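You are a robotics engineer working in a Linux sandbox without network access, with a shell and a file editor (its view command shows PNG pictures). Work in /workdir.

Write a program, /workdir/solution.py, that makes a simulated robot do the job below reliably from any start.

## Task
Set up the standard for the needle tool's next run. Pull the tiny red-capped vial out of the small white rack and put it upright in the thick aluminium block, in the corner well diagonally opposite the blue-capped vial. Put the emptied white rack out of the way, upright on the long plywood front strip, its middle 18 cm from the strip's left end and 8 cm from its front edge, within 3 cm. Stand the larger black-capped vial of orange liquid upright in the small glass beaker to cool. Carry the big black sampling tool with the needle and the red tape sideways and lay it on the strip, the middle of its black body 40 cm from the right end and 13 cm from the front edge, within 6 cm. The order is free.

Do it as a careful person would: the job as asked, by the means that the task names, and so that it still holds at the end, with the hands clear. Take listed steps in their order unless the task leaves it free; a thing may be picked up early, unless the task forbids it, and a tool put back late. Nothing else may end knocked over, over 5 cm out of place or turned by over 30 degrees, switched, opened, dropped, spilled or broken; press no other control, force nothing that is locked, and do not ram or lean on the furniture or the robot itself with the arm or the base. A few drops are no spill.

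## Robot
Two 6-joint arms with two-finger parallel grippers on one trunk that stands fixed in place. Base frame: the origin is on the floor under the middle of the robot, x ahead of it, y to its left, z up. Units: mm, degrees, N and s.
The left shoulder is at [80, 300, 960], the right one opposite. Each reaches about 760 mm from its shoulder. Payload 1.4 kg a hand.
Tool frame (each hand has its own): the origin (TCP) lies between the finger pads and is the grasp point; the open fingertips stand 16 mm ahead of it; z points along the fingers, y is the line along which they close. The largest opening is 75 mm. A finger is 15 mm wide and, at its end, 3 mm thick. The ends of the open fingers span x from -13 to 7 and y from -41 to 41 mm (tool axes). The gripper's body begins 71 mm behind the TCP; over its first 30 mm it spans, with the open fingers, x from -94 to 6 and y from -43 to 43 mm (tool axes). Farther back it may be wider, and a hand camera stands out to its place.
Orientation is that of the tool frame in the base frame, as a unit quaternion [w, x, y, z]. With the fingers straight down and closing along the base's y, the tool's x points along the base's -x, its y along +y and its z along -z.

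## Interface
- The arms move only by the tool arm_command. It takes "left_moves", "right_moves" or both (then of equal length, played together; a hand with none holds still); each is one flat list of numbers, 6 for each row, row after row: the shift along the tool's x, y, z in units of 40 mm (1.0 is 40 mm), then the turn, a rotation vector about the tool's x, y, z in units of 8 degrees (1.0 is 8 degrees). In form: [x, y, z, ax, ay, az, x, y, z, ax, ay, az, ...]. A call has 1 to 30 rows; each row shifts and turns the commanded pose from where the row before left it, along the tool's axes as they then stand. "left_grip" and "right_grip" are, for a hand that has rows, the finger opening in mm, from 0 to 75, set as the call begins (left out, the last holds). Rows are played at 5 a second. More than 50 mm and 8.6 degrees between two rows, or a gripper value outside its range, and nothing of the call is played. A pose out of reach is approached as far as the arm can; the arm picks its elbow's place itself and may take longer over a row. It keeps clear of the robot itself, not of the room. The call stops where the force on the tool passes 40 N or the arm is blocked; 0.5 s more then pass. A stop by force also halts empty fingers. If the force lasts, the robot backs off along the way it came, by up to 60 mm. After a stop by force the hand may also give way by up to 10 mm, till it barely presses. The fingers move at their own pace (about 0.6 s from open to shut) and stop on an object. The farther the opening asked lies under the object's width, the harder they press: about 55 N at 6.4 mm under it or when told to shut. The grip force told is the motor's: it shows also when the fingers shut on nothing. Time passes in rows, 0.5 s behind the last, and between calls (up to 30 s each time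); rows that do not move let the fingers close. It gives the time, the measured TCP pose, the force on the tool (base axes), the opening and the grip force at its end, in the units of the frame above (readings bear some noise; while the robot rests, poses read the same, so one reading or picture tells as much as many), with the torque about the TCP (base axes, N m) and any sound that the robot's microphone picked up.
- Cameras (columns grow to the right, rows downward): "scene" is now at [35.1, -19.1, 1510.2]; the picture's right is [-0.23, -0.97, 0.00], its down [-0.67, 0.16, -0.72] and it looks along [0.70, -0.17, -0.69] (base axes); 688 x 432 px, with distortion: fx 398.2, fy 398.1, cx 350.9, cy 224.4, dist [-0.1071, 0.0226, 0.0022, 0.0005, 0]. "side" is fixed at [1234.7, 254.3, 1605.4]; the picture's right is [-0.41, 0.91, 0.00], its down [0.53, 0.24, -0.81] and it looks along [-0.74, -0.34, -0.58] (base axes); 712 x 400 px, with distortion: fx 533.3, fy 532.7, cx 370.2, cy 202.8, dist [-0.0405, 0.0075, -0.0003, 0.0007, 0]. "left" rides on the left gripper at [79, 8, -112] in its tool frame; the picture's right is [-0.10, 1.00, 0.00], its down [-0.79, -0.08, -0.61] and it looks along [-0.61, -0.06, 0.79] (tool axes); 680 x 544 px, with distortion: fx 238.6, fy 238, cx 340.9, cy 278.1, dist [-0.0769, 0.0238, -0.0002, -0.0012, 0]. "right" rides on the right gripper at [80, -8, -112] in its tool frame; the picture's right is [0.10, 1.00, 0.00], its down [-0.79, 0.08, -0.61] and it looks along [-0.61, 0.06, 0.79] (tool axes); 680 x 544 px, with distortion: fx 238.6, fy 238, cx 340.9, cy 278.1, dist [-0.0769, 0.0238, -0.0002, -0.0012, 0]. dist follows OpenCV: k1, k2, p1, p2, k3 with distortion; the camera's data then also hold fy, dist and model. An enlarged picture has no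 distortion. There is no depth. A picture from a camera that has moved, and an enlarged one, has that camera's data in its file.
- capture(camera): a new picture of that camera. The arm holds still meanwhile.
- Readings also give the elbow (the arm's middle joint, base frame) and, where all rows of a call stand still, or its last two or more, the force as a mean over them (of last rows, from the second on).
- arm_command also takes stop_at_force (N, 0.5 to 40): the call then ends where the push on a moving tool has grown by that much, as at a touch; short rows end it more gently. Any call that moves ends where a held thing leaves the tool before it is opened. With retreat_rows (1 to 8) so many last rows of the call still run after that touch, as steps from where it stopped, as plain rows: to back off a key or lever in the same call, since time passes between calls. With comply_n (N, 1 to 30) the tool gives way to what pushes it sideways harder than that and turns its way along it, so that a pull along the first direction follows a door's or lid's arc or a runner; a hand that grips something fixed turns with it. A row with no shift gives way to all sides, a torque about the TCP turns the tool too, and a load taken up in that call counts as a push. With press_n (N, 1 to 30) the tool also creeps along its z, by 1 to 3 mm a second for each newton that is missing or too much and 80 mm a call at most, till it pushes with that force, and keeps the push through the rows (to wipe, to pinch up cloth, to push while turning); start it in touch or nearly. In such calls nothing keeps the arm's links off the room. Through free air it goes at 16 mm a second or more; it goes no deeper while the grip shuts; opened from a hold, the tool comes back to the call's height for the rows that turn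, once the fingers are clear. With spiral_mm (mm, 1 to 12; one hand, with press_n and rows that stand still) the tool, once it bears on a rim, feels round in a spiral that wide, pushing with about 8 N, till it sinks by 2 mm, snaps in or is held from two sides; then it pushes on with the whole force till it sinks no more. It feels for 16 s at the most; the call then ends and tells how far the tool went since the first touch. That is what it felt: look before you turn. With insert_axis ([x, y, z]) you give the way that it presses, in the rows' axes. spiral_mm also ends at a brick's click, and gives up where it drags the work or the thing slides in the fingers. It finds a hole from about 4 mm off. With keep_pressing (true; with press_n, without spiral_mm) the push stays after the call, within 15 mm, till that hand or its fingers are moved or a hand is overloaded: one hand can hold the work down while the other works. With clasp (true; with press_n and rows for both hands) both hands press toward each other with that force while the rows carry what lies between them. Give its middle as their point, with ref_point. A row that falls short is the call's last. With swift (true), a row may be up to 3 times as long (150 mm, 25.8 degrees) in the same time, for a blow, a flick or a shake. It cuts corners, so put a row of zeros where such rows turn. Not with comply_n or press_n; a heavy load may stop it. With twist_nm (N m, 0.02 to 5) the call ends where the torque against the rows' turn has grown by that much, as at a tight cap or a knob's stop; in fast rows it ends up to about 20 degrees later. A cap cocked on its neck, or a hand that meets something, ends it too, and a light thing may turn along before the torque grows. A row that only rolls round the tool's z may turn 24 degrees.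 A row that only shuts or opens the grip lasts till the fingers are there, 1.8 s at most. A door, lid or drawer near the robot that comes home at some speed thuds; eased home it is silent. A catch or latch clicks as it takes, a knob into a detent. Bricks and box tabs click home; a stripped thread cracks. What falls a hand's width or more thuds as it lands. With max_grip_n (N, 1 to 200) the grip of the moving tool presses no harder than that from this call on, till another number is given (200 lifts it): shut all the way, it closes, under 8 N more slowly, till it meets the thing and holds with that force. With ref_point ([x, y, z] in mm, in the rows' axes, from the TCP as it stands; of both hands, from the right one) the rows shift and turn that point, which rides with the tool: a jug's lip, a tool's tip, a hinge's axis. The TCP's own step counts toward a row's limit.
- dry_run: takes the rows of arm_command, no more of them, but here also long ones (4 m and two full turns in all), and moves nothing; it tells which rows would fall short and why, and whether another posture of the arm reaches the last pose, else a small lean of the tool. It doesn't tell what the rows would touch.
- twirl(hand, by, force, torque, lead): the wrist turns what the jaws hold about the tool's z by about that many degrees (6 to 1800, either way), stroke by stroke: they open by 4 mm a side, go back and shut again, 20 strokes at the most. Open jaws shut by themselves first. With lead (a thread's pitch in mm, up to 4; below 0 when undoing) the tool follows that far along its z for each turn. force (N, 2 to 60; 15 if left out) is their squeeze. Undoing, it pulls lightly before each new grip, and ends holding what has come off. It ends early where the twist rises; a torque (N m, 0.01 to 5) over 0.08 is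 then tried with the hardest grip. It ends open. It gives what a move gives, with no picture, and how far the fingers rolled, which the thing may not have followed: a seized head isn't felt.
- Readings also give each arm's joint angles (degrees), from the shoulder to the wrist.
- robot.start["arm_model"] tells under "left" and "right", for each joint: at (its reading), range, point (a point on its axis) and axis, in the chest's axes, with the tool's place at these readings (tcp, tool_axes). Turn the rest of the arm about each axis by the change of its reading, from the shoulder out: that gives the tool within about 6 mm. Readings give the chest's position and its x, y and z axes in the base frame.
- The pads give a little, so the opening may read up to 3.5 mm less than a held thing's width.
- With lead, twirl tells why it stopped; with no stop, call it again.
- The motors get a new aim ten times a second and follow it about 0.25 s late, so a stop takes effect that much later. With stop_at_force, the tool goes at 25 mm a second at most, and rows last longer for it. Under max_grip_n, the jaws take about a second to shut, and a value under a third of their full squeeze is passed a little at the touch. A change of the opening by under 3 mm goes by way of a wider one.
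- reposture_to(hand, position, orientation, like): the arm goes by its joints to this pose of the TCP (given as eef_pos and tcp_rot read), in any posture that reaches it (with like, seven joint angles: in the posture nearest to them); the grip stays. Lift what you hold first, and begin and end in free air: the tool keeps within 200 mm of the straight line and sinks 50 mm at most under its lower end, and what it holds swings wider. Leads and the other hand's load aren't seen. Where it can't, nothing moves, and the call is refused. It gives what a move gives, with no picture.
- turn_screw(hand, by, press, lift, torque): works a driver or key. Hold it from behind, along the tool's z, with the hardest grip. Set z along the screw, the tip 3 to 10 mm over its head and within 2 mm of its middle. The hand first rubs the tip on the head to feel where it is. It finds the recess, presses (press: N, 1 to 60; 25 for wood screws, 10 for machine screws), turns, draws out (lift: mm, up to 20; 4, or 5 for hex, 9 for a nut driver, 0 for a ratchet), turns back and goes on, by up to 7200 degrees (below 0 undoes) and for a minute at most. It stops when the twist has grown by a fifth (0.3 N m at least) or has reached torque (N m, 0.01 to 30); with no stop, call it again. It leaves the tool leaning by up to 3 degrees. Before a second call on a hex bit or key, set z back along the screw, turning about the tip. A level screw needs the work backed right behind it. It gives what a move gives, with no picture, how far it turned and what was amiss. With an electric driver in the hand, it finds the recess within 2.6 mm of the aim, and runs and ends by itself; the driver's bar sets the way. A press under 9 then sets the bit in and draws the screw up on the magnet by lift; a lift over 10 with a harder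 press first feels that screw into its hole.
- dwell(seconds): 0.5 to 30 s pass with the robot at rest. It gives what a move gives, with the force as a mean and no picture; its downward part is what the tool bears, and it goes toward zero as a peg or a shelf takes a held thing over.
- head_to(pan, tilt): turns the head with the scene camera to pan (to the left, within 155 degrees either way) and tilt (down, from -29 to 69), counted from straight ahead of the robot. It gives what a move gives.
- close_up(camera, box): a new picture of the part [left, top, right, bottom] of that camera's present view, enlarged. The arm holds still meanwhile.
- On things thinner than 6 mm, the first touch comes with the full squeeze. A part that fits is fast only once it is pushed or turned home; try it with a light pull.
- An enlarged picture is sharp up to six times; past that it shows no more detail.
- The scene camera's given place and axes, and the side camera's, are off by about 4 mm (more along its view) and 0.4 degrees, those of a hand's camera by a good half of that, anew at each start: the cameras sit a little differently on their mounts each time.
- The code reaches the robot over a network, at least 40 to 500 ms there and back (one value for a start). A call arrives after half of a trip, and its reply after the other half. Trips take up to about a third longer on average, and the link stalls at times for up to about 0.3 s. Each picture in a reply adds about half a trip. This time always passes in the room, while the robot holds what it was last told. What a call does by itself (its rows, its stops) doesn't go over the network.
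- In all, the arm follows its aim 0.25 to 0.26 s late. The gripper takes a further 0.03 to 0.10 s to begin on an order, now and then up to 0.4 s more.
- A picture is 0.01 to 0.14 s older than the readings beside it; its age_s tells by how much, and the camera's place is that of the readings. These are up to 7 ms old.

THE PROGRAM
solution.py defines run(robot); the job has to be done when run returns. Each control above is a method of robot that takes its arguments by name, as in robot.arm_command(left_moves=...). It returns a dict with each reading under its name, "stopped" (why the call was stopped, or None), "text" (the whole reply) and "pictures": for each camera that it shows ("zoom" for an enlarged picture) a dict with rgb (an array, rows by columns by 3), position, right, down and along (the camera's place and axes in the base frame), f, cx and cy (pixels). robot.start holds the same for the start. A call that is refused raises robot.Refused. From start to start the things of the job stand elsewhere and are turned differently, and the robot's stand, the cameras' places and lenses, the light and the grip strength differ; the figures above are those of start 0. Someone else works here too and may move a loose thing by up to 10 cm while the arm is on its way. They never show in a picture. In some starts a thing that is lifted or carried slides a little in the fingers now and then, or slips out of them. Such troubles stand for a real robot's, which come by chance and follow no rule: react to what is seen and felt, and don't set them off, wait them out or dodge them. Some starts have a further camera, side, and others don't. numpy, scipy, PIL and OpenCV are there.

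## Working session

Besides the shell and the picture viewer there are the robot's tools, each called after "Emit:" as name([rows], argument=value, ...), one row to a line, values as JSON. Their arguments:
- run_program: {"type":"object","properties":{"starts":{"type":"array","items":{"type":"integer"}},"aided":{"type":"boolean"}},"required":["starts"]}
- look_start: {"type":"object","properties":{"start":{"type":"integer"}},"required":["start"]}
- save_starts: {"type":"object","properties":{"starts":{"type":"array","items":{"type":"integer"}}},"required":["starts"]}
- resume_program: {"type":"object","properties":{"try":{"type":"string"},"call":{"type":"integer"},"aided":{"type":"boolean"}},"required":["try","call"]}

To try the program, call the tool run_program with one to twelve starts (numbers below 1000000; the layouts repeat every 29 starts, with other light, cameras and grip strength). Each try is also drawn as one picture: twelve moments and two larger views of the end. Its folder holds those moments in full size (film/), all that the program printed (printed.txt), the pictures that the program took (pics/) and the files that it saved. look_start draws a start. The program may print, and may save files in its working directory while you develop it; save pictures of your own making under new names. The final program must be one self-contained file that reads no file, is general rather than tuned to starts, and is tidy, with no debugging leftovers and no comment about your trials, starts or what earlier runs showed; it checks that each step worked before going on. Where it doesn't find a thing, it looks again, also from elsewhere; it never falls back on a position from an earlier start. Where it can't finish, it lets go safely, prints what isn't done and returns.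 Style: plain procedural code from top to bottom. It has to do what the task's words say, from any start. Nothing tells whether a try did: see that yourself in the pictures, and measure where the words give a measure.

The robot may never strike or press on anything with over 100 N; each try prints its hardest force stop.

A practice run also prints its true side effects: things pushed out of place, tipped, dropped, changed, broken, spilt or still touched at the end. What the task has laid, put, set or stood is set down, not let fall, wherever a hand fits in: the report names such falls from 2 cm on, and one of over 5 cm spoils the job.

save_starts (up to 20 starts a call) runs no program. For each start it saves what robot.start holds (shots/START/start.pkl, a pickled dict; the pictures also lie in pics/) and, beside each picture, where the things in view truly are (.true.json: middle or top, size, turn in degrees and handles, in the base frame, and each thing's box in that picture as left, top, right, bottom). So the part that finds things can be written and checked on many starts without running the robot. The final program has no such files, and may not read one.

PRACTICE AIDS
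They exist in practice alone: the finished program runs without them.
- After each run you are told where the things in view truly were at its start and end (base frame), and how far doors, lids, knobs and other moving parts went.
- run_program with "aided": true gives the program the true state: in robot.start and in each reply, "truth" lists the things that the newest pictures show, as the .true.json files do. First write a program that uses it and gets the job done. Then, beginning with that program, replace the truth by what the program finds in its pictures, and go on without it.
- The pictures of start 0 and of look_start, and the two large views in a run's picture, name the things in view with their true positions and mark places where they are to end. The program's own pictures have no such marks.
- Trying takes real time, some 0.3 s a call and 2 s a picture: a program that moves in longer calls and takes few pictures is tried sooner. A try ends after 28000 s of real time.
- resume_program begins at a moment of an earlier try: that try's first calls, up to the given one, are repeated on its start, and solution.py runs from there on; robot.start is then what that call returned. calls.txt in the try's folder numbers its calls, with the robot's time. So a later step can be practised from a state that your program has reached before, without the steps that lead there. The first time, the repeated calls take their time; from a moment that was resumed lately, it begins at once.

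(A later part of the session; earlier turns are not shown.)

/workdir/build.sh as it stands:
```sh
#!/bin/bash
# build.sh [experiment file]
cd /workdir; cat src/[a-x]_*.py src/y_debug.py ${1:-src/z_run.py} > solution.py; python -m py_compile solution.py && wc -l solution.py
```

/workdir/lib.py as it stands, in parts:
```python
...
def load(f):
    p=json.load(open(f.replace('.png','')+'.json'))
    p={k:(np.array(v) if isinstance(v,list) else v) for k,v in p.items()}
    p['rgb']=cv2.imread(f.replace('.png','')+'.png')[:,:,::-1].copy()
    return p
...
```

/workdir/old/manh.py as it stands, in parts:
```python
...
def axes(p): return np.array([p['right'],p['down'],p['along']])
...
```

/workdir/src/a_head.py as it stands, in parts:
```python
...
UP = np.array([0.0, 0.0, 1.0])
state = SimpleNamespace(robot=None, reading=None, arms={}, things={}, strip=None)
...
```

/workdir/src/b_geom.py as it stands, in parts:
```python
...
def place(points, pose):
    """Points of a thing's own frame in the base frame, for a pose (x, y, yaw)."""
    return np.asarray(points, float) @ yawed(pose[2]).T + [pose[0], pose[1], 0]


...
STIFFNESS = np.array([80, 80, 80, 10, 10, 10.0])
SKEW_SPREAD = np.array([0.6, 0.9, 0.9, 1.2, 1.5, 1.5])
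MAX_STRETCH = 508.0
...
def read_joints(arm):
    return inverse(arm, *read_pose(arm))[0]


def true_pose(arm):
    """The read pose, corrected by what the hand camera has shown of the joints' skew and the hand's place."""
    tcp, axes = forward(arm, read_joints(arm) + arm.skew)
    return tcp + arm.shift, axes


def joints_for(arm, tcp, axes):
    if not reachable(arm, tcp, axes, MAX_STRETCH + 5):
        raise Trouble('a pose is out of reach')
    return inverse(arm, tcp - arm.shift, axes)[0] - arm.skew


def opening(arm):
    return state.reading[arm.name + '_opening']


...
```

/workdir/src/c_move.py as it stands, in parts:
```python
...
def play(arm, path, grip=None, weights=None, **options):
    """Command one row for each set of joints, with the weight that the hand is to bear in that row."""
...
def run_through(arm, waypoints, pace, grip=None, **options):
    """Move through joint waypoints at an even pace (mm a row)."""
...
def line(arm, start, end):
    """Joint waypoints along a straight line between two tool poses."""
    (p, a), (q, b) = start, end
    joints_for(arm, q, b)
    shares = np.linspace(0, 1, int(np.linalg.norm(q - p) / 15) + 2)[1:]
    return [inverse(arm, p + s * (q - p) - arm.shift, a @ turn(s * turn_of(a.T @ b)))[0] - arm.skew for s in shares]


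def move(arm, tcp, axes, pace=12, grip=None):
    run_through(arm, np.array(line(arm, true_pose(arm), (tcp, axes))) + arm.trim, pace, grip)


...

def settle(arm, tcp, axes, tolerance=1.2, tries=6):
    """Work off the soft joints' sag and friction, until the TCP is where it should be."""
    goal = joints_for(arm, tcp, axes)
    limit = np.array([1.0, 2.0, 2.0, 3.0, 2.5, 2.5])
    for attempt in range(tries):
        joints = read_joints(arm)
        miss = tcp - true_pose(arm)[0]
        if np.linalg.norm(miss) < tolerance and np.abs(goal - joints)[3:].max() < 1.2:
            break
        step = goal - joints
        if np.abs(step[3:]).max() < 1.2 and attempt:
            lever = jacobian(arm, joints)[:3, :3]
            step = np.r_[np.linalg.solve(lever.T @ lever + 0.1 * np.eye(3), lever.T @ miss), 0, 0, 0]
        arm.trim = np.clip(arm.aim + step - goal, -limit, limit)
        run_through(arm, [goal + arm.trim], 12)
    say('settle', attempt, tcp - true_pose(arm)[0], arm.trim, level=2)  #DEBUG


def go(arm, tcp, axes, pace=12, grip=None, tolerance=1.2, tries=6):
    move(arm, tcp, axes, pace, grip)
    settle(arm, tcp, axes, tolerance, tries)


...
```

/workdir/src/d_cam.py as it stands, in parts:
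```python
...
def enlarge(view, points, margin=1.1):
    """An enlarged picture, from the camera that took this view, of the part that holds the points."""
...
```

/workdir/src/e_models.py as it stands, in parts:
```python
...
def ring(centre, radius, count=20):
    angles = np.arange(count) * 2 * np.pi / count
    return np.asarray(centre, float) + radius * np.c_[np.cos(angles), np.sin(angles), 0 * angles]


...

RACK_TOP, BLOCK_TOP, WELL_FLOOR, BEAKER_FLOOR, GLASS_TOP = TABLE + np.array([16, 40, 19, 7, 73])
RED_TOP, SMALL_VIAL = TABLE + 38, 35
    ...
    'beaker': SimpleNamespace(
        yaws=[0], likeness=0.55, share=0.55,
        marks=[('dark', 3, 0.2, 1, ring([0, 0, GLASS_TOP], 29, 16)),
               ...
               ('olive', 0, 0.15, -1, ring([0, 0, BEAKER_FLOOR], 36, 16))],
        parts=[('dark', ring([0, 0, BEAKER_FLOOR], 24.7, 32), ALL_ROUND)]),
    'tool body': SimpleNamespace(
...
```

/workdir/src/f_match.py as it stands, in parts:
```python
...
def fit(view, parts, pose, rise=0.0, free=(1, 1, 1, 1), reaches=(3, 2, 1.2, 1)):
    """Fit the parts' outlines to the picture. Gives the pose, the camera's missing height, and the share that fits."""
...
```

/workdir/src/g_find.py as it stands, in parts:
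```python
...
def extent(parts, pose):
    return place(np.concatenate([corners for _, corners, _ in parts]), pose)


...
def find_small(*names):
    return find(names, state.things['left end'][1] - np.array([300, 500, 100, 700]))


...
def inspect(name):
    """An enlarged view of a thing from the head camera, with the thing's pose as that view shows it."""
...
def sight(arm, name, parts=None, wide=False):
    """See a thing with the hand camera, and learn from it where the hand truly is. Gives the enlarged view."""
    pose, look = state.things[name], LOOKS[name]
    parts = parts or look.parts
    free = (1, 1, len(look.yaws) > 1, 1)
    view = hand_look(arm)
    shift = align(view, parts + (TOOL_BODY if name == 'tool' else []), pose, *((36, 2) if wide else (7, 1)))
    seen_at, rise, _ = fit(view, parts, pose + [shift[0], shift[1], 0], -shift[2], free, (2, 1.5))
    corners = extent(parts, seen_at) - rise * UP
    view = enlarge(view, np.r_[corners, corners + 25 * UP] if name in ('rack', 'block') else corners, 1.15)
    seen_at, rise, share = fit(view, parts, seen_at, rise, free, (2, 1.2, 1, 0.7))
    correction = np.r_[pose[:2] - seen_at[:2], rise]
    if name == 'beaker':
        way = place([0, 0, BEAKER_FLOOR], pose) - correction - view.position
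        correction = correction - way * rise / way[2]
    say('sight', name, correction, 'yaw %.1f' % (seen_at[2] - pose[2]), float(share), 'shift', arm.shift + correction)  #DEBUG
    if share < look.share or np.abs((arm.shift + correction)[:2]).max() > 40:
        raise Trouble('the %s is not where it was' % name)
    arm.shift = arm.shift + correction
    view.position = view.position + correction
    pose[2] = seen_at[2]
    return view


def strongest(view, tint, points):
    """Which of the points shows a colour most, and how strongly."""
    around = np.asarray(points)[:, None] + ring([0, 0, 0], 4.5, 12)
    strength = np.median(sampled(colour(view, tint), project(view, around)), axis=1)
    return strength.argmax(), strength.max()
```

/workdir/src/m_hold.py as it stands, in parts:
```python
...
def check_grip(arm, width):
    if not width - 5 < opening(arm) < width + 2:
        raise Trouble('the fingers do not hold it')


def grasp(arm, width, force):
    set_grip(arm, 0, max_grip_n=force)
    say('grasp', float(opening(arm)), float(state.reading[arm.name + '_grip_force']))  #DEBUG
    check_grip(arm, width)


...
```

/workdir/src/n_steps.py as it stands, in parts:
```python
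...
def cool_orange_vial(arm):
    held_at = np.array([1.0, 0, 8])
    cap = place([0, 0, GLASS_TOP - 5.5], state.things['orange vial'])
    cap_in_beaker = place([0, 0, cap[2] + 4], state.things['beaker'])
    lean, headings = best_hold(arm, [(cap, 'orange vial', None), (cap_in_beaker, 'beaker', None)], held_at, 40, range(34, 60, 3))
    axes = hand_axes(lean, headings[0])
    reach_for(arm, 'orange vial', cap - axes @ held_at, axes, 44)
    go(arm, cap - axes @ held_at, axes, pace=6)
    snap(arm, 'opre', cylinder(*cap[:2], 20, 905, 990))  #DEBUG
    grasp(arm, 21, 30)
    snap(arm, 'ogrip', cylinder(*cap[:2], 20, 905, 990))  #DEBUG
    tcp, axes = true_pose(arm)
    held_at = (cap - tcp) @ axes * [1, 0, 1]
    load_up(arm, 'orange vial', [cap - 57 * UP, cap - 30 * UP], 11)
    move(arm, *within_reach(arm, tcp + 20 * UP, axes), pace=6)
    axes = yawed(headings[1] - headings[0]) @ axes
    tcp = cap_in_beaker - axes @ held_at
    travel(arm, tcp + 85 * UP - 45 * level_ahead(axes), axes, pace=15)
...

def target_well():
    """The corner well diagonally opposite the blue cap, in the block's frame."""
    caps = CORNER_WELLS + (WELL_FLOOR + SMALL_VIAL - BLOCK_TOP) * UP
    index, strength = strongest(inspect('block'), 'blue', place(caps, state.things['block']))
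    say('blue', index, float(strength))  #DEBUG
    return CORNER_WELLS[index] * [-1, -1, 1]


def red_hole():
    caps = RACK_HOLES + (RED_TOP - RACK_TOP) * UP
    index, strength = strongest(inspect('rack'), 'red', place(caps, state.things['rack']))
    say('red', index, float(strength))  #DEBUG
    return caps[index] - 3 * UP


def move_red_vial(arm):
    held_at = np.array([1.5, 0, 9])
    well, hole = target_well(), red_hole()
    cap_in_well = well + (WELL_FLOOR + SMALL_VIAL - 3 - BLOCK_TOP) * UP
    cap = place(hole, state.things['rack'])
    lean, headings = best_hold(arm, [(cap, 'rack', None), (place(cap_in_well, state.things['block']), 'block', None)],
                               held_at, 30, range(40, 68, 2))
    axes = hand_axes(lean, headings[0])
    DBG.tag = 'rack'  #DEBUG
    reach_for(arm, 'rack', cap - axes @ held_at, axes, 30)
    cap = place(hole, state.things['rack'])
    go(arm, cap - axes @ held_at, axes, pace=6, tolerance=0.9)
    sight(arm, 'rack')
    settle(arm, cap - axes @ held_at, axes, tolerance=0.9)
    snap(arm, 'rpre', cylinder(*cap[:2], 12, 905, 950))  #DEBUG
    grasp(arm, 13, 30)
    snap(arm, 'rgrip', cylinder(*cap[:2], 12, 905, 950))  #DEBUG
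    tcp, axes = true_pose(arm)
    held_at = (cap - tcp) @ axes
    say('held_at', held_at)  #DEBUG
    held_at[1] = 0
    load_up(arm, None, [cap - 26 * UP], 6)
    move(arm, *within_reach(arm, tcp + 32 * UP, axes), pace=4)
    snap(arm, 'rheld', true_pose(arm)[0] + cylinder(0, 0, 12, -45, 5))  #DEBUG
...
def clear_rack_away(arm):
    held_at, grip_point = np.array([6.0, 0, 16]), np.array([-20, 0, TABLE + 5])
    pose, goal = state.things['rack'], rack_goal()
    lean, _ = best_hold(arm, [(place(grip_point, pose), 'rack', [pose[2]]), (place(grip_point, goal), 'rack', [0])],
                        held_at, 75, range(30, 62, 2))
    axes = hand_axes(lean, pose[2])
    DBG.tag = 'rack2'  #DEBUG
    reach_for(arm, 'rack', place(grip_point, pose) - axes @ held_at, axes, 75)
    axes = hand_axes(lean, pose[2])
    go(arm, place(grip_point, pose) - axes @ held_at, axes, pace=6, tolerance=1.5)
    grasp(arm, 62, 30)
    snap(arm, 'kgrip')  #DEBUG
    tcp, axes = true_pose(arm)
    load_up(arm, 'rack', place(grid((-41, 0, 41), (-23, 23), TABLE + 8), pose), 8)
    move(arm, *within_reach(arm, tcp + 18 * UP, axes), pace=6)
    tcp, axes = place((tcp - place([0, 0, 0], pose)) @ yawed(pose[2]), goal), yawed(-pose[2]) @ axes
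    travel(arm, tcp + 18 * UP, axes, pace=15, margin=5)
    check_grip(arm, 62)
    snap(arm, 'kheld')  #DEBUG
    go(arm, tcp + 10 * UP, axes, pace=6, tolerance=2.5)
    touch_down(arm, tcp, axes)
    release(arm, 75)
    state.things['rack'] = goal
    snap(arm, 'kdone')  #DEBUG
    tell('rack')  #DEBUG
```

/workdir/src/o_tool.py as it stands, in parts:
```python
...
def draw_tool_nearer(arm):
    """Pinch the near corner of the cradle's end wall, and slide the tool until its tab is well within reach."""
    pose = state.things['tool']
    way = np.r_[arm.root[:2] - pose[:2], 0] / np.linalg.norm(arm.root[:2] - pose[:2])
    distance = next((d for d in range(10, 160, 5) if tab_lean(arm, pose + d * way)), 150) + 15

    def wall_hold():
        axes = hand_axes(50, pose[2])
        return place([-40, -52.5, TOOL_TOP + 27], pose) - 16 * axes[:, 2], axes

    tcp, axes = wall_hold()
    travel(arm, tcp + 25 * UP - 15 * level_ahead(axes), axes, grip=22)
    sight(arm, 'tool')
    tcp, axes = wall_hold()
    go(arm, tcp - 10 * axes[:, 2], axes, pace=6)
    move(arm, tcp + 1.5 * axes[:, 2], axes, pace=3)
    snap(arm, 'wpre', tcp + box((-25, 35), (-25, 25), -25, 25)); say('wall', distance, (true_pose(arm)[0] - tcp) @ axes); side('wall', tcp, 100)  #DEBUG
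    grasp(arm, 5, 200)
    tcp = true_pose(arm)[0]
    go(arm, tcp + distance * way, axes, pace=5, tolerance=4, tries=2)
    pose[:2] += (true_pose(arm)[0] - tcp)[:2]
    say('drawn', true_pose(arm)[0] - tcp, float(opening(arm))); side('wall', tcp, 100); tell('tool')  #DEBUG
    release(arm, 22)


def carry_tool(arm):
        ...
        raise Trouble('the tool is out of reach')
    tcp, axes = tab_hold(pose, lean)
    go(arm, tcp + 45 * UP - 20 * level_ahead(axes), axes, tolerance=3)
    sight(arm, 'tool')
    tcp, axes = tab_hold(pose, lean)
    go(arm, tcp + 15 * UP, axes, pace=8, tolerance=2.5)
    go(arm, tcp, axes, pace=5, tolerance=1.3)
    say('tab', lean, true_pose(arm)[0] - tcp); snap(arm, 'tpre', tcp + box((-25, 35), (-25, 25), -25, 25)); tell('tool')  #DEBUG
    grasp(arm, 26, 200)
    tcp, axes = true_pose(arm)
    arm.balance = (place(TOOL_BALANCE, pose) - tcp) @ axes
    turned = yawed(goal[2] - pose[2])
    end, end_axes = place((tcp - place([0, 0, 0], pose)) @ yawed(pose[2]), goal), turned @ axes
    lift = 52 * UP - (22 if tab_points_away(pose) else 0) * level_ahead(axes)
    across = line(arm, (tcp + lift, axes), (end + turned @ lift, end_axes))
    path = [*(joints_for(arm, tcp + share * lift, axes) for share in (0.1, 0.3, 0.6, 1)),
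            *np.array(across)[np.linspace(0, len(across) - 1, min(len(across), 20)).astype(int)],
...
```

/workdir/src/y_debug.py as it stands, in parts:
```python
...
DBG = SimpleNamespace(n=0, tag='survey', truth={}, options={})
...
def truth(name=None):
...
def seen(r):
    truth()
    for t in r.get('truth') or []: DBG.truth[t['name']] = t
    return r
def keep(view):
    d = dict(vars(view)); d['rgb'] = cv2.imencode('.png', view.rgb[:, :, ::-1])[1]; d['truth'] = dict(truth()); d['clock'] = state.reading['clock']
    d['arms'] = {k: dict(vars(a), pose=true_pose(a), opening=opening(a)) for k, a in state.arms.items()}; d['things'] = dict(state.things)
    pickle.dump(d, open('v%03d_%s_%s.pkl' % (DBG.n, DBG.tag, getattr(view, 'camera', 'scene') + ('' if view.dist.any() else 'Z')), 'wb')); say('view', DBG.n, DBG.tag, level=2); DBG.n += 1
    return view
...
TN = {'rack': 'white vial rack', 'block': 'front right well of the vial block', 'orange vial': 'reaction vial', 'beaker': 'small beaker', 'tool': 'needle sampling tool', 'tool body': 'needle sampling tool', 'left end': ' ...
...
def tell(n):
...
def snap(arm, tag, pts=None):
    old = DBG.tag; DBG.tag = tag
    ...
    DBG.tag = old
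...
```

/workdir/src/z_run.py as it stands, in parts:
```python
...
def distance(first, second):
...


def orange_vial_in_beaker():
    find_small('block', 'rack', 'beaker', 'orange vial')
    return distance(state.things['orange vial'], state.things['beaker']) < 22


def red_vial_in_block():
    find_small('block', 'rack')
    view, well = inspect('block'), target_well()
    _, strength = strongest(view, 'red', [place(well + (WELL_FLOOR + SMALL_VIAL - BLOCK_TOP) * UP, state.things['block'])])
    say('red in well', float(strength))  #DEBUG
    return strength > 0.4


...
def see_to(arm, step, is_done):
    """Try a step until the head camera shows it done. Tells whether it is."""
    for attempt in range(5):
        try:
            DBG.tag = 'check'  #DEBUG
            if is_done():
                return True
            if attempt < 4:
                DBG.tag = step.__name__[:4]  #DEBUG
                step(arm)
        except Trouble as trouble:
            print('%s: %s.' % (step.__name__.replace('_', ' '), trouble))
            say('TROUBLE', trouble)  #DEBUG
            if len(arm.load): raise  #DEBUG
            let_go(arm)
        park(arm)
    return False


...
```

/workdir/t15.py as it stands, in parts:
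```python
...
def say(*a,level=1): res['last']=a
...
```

Emit:
run_program(starts=[7], aided=true)

```text
start 7: the program ran to its end; ended at 450 s after 265 calls; force stops 0; side effects: none; picture: runs/025_start7/film.png
truly, at the start (base frame, mm): red-capped standard vial middle [566.0, 361.0, 926.0], turned -90.0 degrees; front right well of the vial block top [623.0, 45.0, 926.0], turned -90.0 degrees; reaction vial middle [530.0, 170.0, 942.0], turned -90.0 degrees; small beaker middle [534.0, 104.0, 944.0], turned 108.0 degrees; white vial rack middle [602.0, 343.0, 915.0], turned -90.0 degrees; plywood front strip top [621.0, -135.0, 907.0], turned -90.0 degrees; needle sampling tool middle [679.0, -214.0, 948.0], turned -172.0 degrees; solvent vial middle [651.0, -275.0, 961.0], turned -172.0 degrees; solvent vial cap middle [652.0, -282.0, 961.0], turned -172.0 degrees; solvent vial middle [703.0, -268.0, 961.0], turned -172.0 degrees; solvent vial cap middle [704.0, -274.0, 961.0], turned -172.0 degrees; syringe plunger middle [738.0, -258.0, 931.0], slid to 0.0 (shut 0.0, open 30.0); vial cap middle [566.0, 361.0, 942.0], turned -90.0 degrees; lab wipe cloth middle [653.0, 698.0, 872.0]
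truly, at the end (base frame, mm): red-capped standard vial middle [566.0, 361.0, 926.0], turned -90.0 degrees; front right well of the vial block top [623.0, 45.0, 926.0], turned -90.0 degrees; reaction vial middle [530.0, 170.0, 942.0], turned -90.0 degrees; small beaker middle [534.0, 104.0, 944.0], turned 108.0 degrees; white vial rack middle [602.0, 343.0, 915.0], turned -90.0 degrees; plywood front strip top [621.0, -135.0, 907.0], turned -90.0 degrees; needle sampling tool middle [679.0, -214.0, 948.0], turned -172.0 degrees; vial cap middle [566.0, 361.0, 942.0], turned -90.0 degrees; solvent vial middle [651.0, -275.0, 961.0], turned -172.0 degrees; solvent vial cap middle [652.0, -282.0, 961.0], turned -172.0 degrees; reaction vial cap middle [530.0, 170.0, 975.0], turned -90.0 degrees; lab wipe cloth middle [653.0, 698.0, 872.0]; solvent vial middle [703.0, -268.0, 961.0], turned -172.0 degrees; solvent vial cap middle [704.0, -274.0, 961.0], turned -172.0 degrees; vial cap middle [677.0, 135.0, 958.0], turned -90.0 degrees; sample vial middle [677.0, 135.0, 942.0], turned -90.0 degrees
truly, parts that move: syringe plunger slides from 0 (shut) to 30 (open) mm: 0 at the start, 0 to 0 on the way, 0 at the end
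```

```bash
cd /workdir; cat > t24.py <<'E'
import pickle,numpy as np,cv2,sys
np.set_printoptions(precision=1,suppress=True,linewidth=200)
rec=pickle.load(open(sys.argv[1],'rb'))
tags=list(dict.fromkeys(r[0] for r in rec))
W=H=260
M=np.full((4*H,5*W,3),255,np.uint8)
for r,tag in enumerate([t for t in tags if t[0] in 'rz']):
    R=[x for x in rec if x[0]==tag]
    aim=np.array([x[2] for x in R]); q=np.array([x[3] for x in R]); g=R[0][1]
    P=np.array([x[5]-g for x in R]); C=np.array([x[6]-g for x in R])
    a0=aim[-1]
    for c,(xs,ys,s,nm) in enumerate([(aim[:,j]-a0[j],q[:,j]-a0[j],25,'j%d'%j) for j in(1,2,3)]+[(C[:,0] if tag[0]=='r' else C[:,2],P[:,k],7,'xz'[k//2]) for k in (0,2)]):
        o=np.array([c*W+W//2,r*H+H//2]); cv2.rectangle(M,(c*W,r*H),(c*W+W,r*H+H),(0,0,0)); cv2.line(M,tuple(o+[-120,120]),tuple(o+[120,-120]),(200,200,200)); cv2.line(M,tuple(o+[-120,0]),tuple(o+[120,0]),(200,200,200))
        pts=(o+np.c_[xs,-ys]*s).astype(np.int32); cv2.polylines(M,[pts],False,(0,0,255))
        for p in pts: cv2.circle(M,tuple(p),2,(0,0,0),-1)
        cv2.putText(M,tag+' '+nm+' %d px/unit'%s,(c*W+4,r*H+14),0,0.45,(0,0,0))
cv2.imwrite('/tmp/m.png',M)
for t in tags:
    if t[0] in 'pd':
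        E=np.array([x[5]-x[1] for x in rec if x[0]==t]); print(t,'mean',E.mean(0),'sd',np.round(E.std(0),2).tolist(), 'joint sd',np.round(np.array([x[3] for x in rec if x[0]==t]).std(0),2).tolist())
print(np.abs(np.array([x[3]-x[4][:6] for x in rec[:5]])).tolist()[0], rec[0][3],rec[0][4])
E
python t24.py runs/025_start7/rec.pkl
```

```text
plain0 mean [-1.5  1.1 -3.8] sd [1.94, 2.31, 7.68] joint sd [0.2, 0.73, 0.67, 0.43, 0.27, 0.32]
dither0_0 mean [-0.9 -0.  -2.1] sd [0.94, 0.99, 0.98] joint sd [0.11, 0.22, 0.31, 0.17, 0.12, 0.12]
dither1_0 mean [-1.7  1.  -2.1] sd [0.87, 1.0, 1.66] joint sd [0.1, 0.18, 0.38, 0.18, 0.04, 0.06]
dither2_0 mean [-1.4  0.4 -2.3] sd [0.5, 0.81, 0.86] joint sd [0.1, 0.24, 0.32, 0.22, 0.1, 0.1]
plain1 mean [-2.8  1.5 -6.2] sd [1.92, 2.75, 8.43] joint sd [0.26, 0.9, 0.97, 0.67, 0.35, 0.36]
dither0_1 mean [-2.   0.7 -4.1] sd [1.05, 0.62, 1.96] joint sd [0.09, 0.37, 0.74, 0.56, 0.12, 0.14]
dither1_1 mean [-3.2  1.6 -4.3] sd [1.19, 0.73, 2.63] joint sd [0.08, 0.46, 0.71, 0.36, 0.12, 0.12]
dither2_1 mean [-3.5  2.2 -3.9] sd [0.74, 0.54, 1.96] joint sd [0.08, 0.26, 0.59, 0.34, 0.12, 0.08]
[24.01219549847816, 0.07851205722268162, 67.27107775960647, 32.121836073338976, 34.63261416464278, 90.9779534106889] [12.  28.1 67.3 35.   0.6 -0.4] [-12.   28.2   0.   67.1  35.2  90.6   0.4]
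```

View /tmp/m.png

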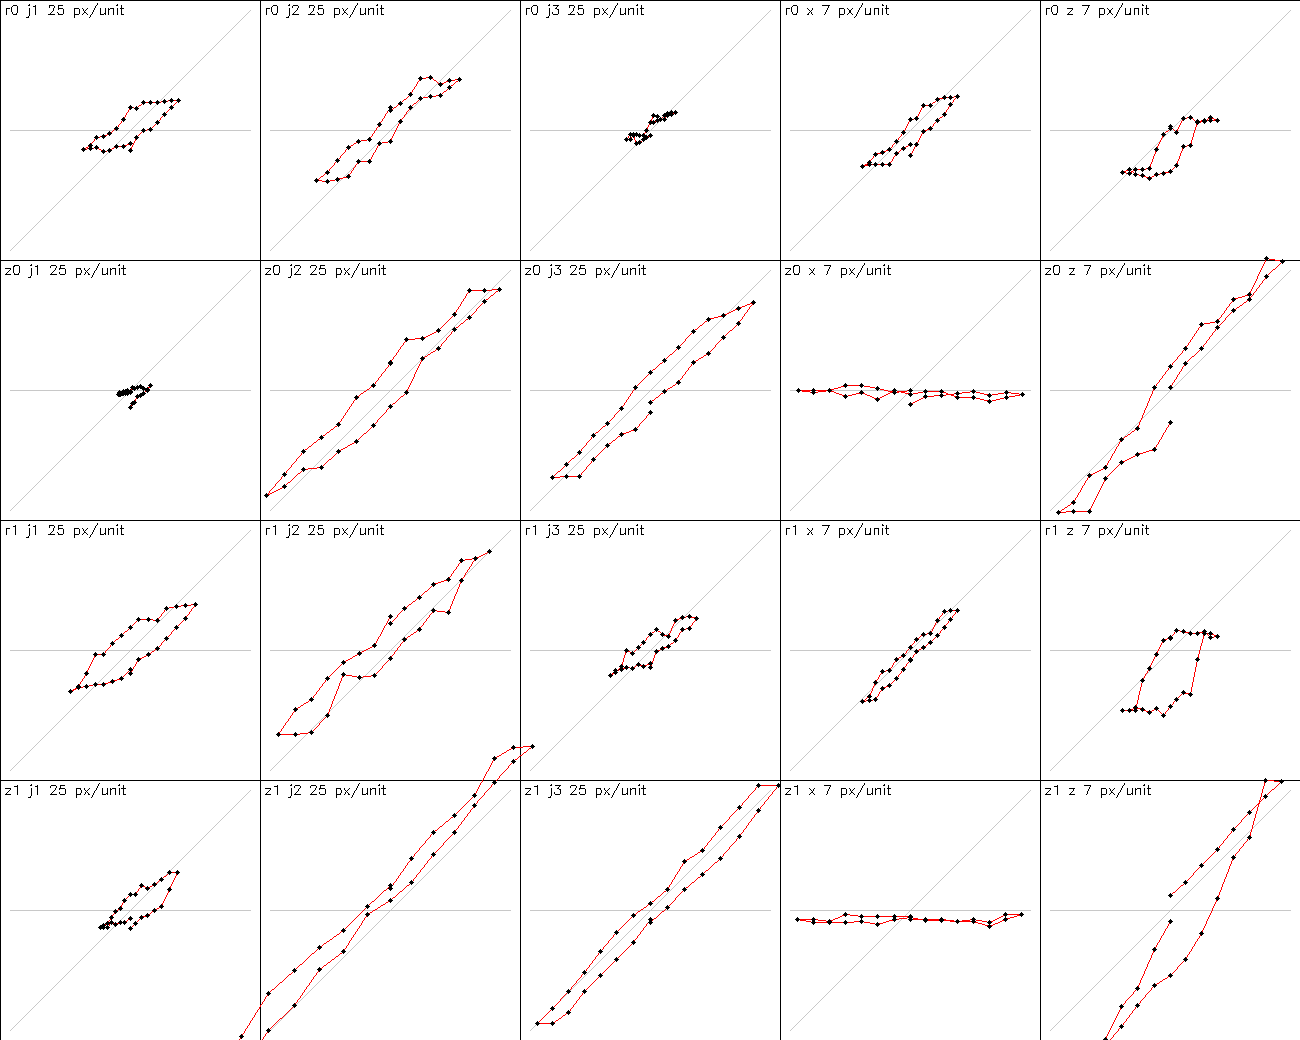

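```bash
cd /workdir; cp -r src old/src_b; python - <<'E'
import re
def sub(f,a,b,n=1):
    s=open(f).read(); assert s.count(a)>=1,(f,a); open(f,'w').write(s.replace(a,b) if n==0 else s.replace(a,b,n))
f='src/c_move.py'
s=open(f).read()
i=s.index('def settle'); j=s.index('def go(')
s=s[:i]+'''def settle(arm, tcp, axes, tolerance=1.2, tries=6):
    """Free the joints from their friction with a fading tremor and trim their sag, until the TCP is in place."""
    goal = joints_for(arm, tcp, axes)
    for attempt in range(tries):
        miss = tcp - true_pose(arm)[0]
        if np.linalg.norm(miss * [1, 1, 0.5]) < tolerance and np.abs(goal - read_joints(arm))[3:].max() < 1.5:
            break
        play(arm, goal + arm.trim + np.outer(np.linspace(1, 0, 12) * (-1) ** np.arange(12), TREMOR))
        arm.trim = np.clip(arm.trim + 0.7 * (goal - read_joints(arm)), -1.5, 1.5)
    say('settle', attempt, tcp - true_pose(arm)[0], arm.trim, level=2)  #DEBUG


'''+s[j:]
s=s.replace('''    run_through(arm, np.array(line(arm, true_pose(arm), (tcp, axes))) + arm.trim, pace, grip)
''','''    waypoints = np.array(line(arm, true_pose(arm), (tcp, axes)))
    run_through(arm, waypoints + arm.trim + FRICTION * np.clip((waypoints - read_joints(arm)) / 0.5, -1, 1), pace, grip)
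''')
open(f,'w').write(s)
sub('src/b_geom.py',"SKEW_SPREAD =","FRICTION = np.array([0.2, 0.65, 0.45, 0.35, 0.3, 0.3])\nTREMOR = np.array([0.55, 2.0, -1.6, -1.3, -0.95, 0.8])\nSKEW_SPREAD =")
sub('src/e_models.py',"np.array([16, 40, 19, 7, 73])","np.array([16, 40, 19, 9.3, 73])")
sub('src/e_models.py',"ring([0, 0, BEAKER_FLOOR], 24.7, 32)","ring([0, 0, BEAKER_FLOOR], 23.7, 32)")
sub('src/m_hold.py',"width - 5 < opening(arm) < width + 2","abs(opening(arm) - width) < 2.5")
s=open('src/n_steps.py').read()
s=s.replace('(arm, 21','(arm, 20.3').replace('(arm, 13','(arm, 11.7').replace('(arm, 62','(arm, 61.5')
open('src/n_steps.py','w').write(s)
sub('src/o_tool.py','grasp(arm, 5, 200)','grasp(arm, 5.5, 200)')
sub('src/o_tool.py','(arm, 26','(arm, 25.7',0)
sub('src/o_tool.py',"go(arm, tcp - 10 * axes[:, 2], axes, pace=6)","go(arm, tcp - 8 * axes[:, 2], axes, pace=6)")
sub('src/z_run.py',"""    find_small('block', 'rack', 'beaker', 'orange vial')
    return distance(state.things['orange vial'], state.things['beaker']) < 22
""","""    find_small('block', 'rack', 'orange vial')
    if distance(state.things['orange vial'], state.things['beaker']) < 22:
        return True
    find_small('beaker')
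    return False
""")
sub('src/z_run.py',"""    view, well = inspect('block'), target_well()
""","""    view = inspect('block')
    well = target_well(view)
""")
sub('src/n_steps.py',"def target_well():","def target_well(view):")
sub('src/n_steps.py',"strongest(inspect('block'), 'blue'","strongest(view, 'blue'")
sub('src/n_steps.py',"target_well(), red_hole()","target_well(inspect('block')), red_hole()")
sub('src/z_run.py',"            if len(arm.load): raise  #DEBUG\n","            for n in ('red', 'orange vial', 'beaker', 'rack', 'block', 'tool'): tell(n)  #DEBUG\n            if len(arm.load): snap(arm, 'trouble'); raise  #DEBUG\n")
sub('src/y_debug.py',"    for t in r.get('truth') or []: DBG.truth[t['name']] = t\n","""    for t in r.get('truth') or []:
        o = DBG.truth.get(t['name'])
        if o and t['name'] in TN.values() and 'centre' in t and np.linalg.norm(np.subtract(t['centre'], o['centre'])) > 6:
            say('MOVED', t['name'], o['centre'], '->', t['centre'], t.get('yaw'), t.get('tilt'))
        DBG.truth[t['name']] = t
""")
E
cat t15.py | head -40; python t15.py "orange vial,beaker" 2>&1 | tail -12
```

```text
exec(open('off.py').read())
import json
# regression of the wide search on the start pictures and on the survey pictures of runs
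res={}
def true_xy(n): return np.zeros(2)
def say(*a,level=1): res['last']=a
def tru(T,n):
    w=np.array(T['front right well of the vial block']['top'][:2])
    if n=='left end': return w+[-133,455]
    if n=='right end': return w+[-133,-825]
    if n=='block': return w+[27,45]
    t=T.get({'rack':'white vial rack','orange vial':'reaction vial','beaker':'small beaker','tool body':'needle sampling tool'}[n])
    if not t: return None
    return place([10.2,56.6,0],[*t['centre'][:2],t['yaw']])[:2] if n=='tool body' else np.array(t['centre'][:2])
V=[]
for k in range(40):
    v=as_view(pickle.load(open('shots/%d/start.pkl'%k,'rb'))['pictures']['scene']); v.name='s%d'%k
    v.truth={t['name']:t for t in json.load(open('shots/%d/pics/000_scene.true.json'%k))['things']}; V.append(v)
for v in views('runs/*/v*_scene.pkl'):
    v.name=short(v); v.__dict__.pop('tints',None)
    if 'front right well of the vial block' in v.truth and not v.name.startswith('020'): V.append(v)
names=sys.argv[1].split(',')
for n in names:
    good=[];bad=[];off=[]
    for v in V:
        T=v.truth; t=tru(T,n)
        if t is None: continue
        px=project(v,np.r_[t,TABLE+20]); vis=(30<px[0]<658)&(30<px[1]<402)
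        l,r=tru(T,'left end'),tru(T,'right end')
        rg={'left end':((300,700),(250,900)),'right end':((300,700),(-1000,-400))}.get(n,((l[0],l[0]+300),(r[1],l[1])))
        state.things['block']=tru(T,'block')
        if n=='right end': rg=((r[0]-25,r[0]+15),(r[1]-30,r[1]+60))
        p=find_in(v,n,*rg); _,_,pose,sc,sh,_=res['last']; e=np.linalg.norm(pose[:2]-t)
        if e<(25 if n=='tool body' else 22): good.append((sc,sh,e,p is not None,v.name))
        else: (bad if vis else off).append((round(float(sc),2),round(float(sh),2),int(e),p is not None,v.name))
    g=np.array([x[:3] for x in good]); np.set_printoptions(precision=2)
    print(n,len(good),'score',np.percentile(g[:,0],[0,10,50]),'share',np.percentile(g[:,1],[0,10,50]),'err',np.percentile(g[:,2],[50,90,100]),'rejected',[x[4] for x in good if not x[3]])
    print('   wrong visible',bad[:12]); print('   not visible: max',max(off,default=None),'accepted',[x for x in off if x[3]])
orange vial 111 score [0.57 0.62 0.86] share [0.   0.95 1.  ] err [ 6.88 13.06 16.1 ] rejected ['017_s3/v001_survey_scene']
   wrong visible [(0.6, 0.45, 354, False, '012_s0/v020_move_scene'), (0.61, 0.41, 354, False, '012_s0/v022_move_scene')]
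   not visible: max (0.64, 0.34, 470, False, '012_s0/v001_survey_scene') accepted []
beaker 103 score [0.61 0.64 0.72] share [0.69 0.78 0.88] err [ 5.99 10.28 14.76] rejected []
   wrong visible [(0.58, 0.56, 167, True, '023_s14/v029_check_scene'), (0.58, 0.5, 173, False, '023_s14/v030_check_scene'), (0.58, 0.47, 172, False, '023_s14/v031_check_scene'), (0.58, 0.5, 173, False, '023_s14/v032_check_scene'), (0.59, 0.62, 187, True, '023_s14/v033_check_scene'), (0.59, 0.59, 187, True, '023_s14/v035_check_scene'), (0.59, 0.56, 187, True, '023_s14/v037_move_scene'), (0.59, 0.56, 183, True, '023_s14/v039_move_scene'), (0.59, 0.56, 174, True, '023_s14/v063_check_scene'), (0.59, 0.53, 187, False, '023_s14/v064_check_scene'), (0.59, 0.56, 188, True, '023_s14/v066_check_scene'), (0.6, 0.56, 155, True, '023_s14/v068_check_scene')]
   not visible: max (0.55, 0.5, 148, False, '017_s3/v002_survey_scene') accepted []
```

```bash
cd /workdir; python - <<'E'
def sub(f,a,b,n=1):
    s=open(f).read(); assert s.count(a)>=1,(f,a); open(f,'w').write(s.replace(a,b) if n==0 else s.replace(a,b,n))
sub('src/e_models.py',"yaws=[0], likeness=0.55, share=0.55,","yaws=[0], likeness=0.55, share=0.65,")
sub('src/g_find.py',"""    seen_at, rise, _ = fit(view, parts, pose + [shift[0], shift[1], 0], -shift[2], free, (2, 1.5))
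    corners = extent(parts, seen_at) - rise * UP
    view = enlarge(view, np.r_[corners, corners + 25 * UP] if name in ('rack', 'block') else corners, 1.15)
    seen_at, rise, share = fit(view, parts, seen_at, rise, free, (2, 1.2, 1, 0.7))
""","""    seen_at, rise, share = fit(view, parts, pose + [shift[0], shift[1], 0], -shift[2], free, (2, 1.5))
    if name != 'beaker':
        corners = extent(parts, seen_at) - rise * UP
        view = enlarge(view, np.r_[corners, corners + 25 * UP] if name in ('rack', 'block') else corners, 1.15)
        seen_at, rise, share = fit(view, parts, seen_at, rise, free, (2, 1.2, 1, 0.7))
""")
E
./build.sh
```

```text
1301 solution.py
```

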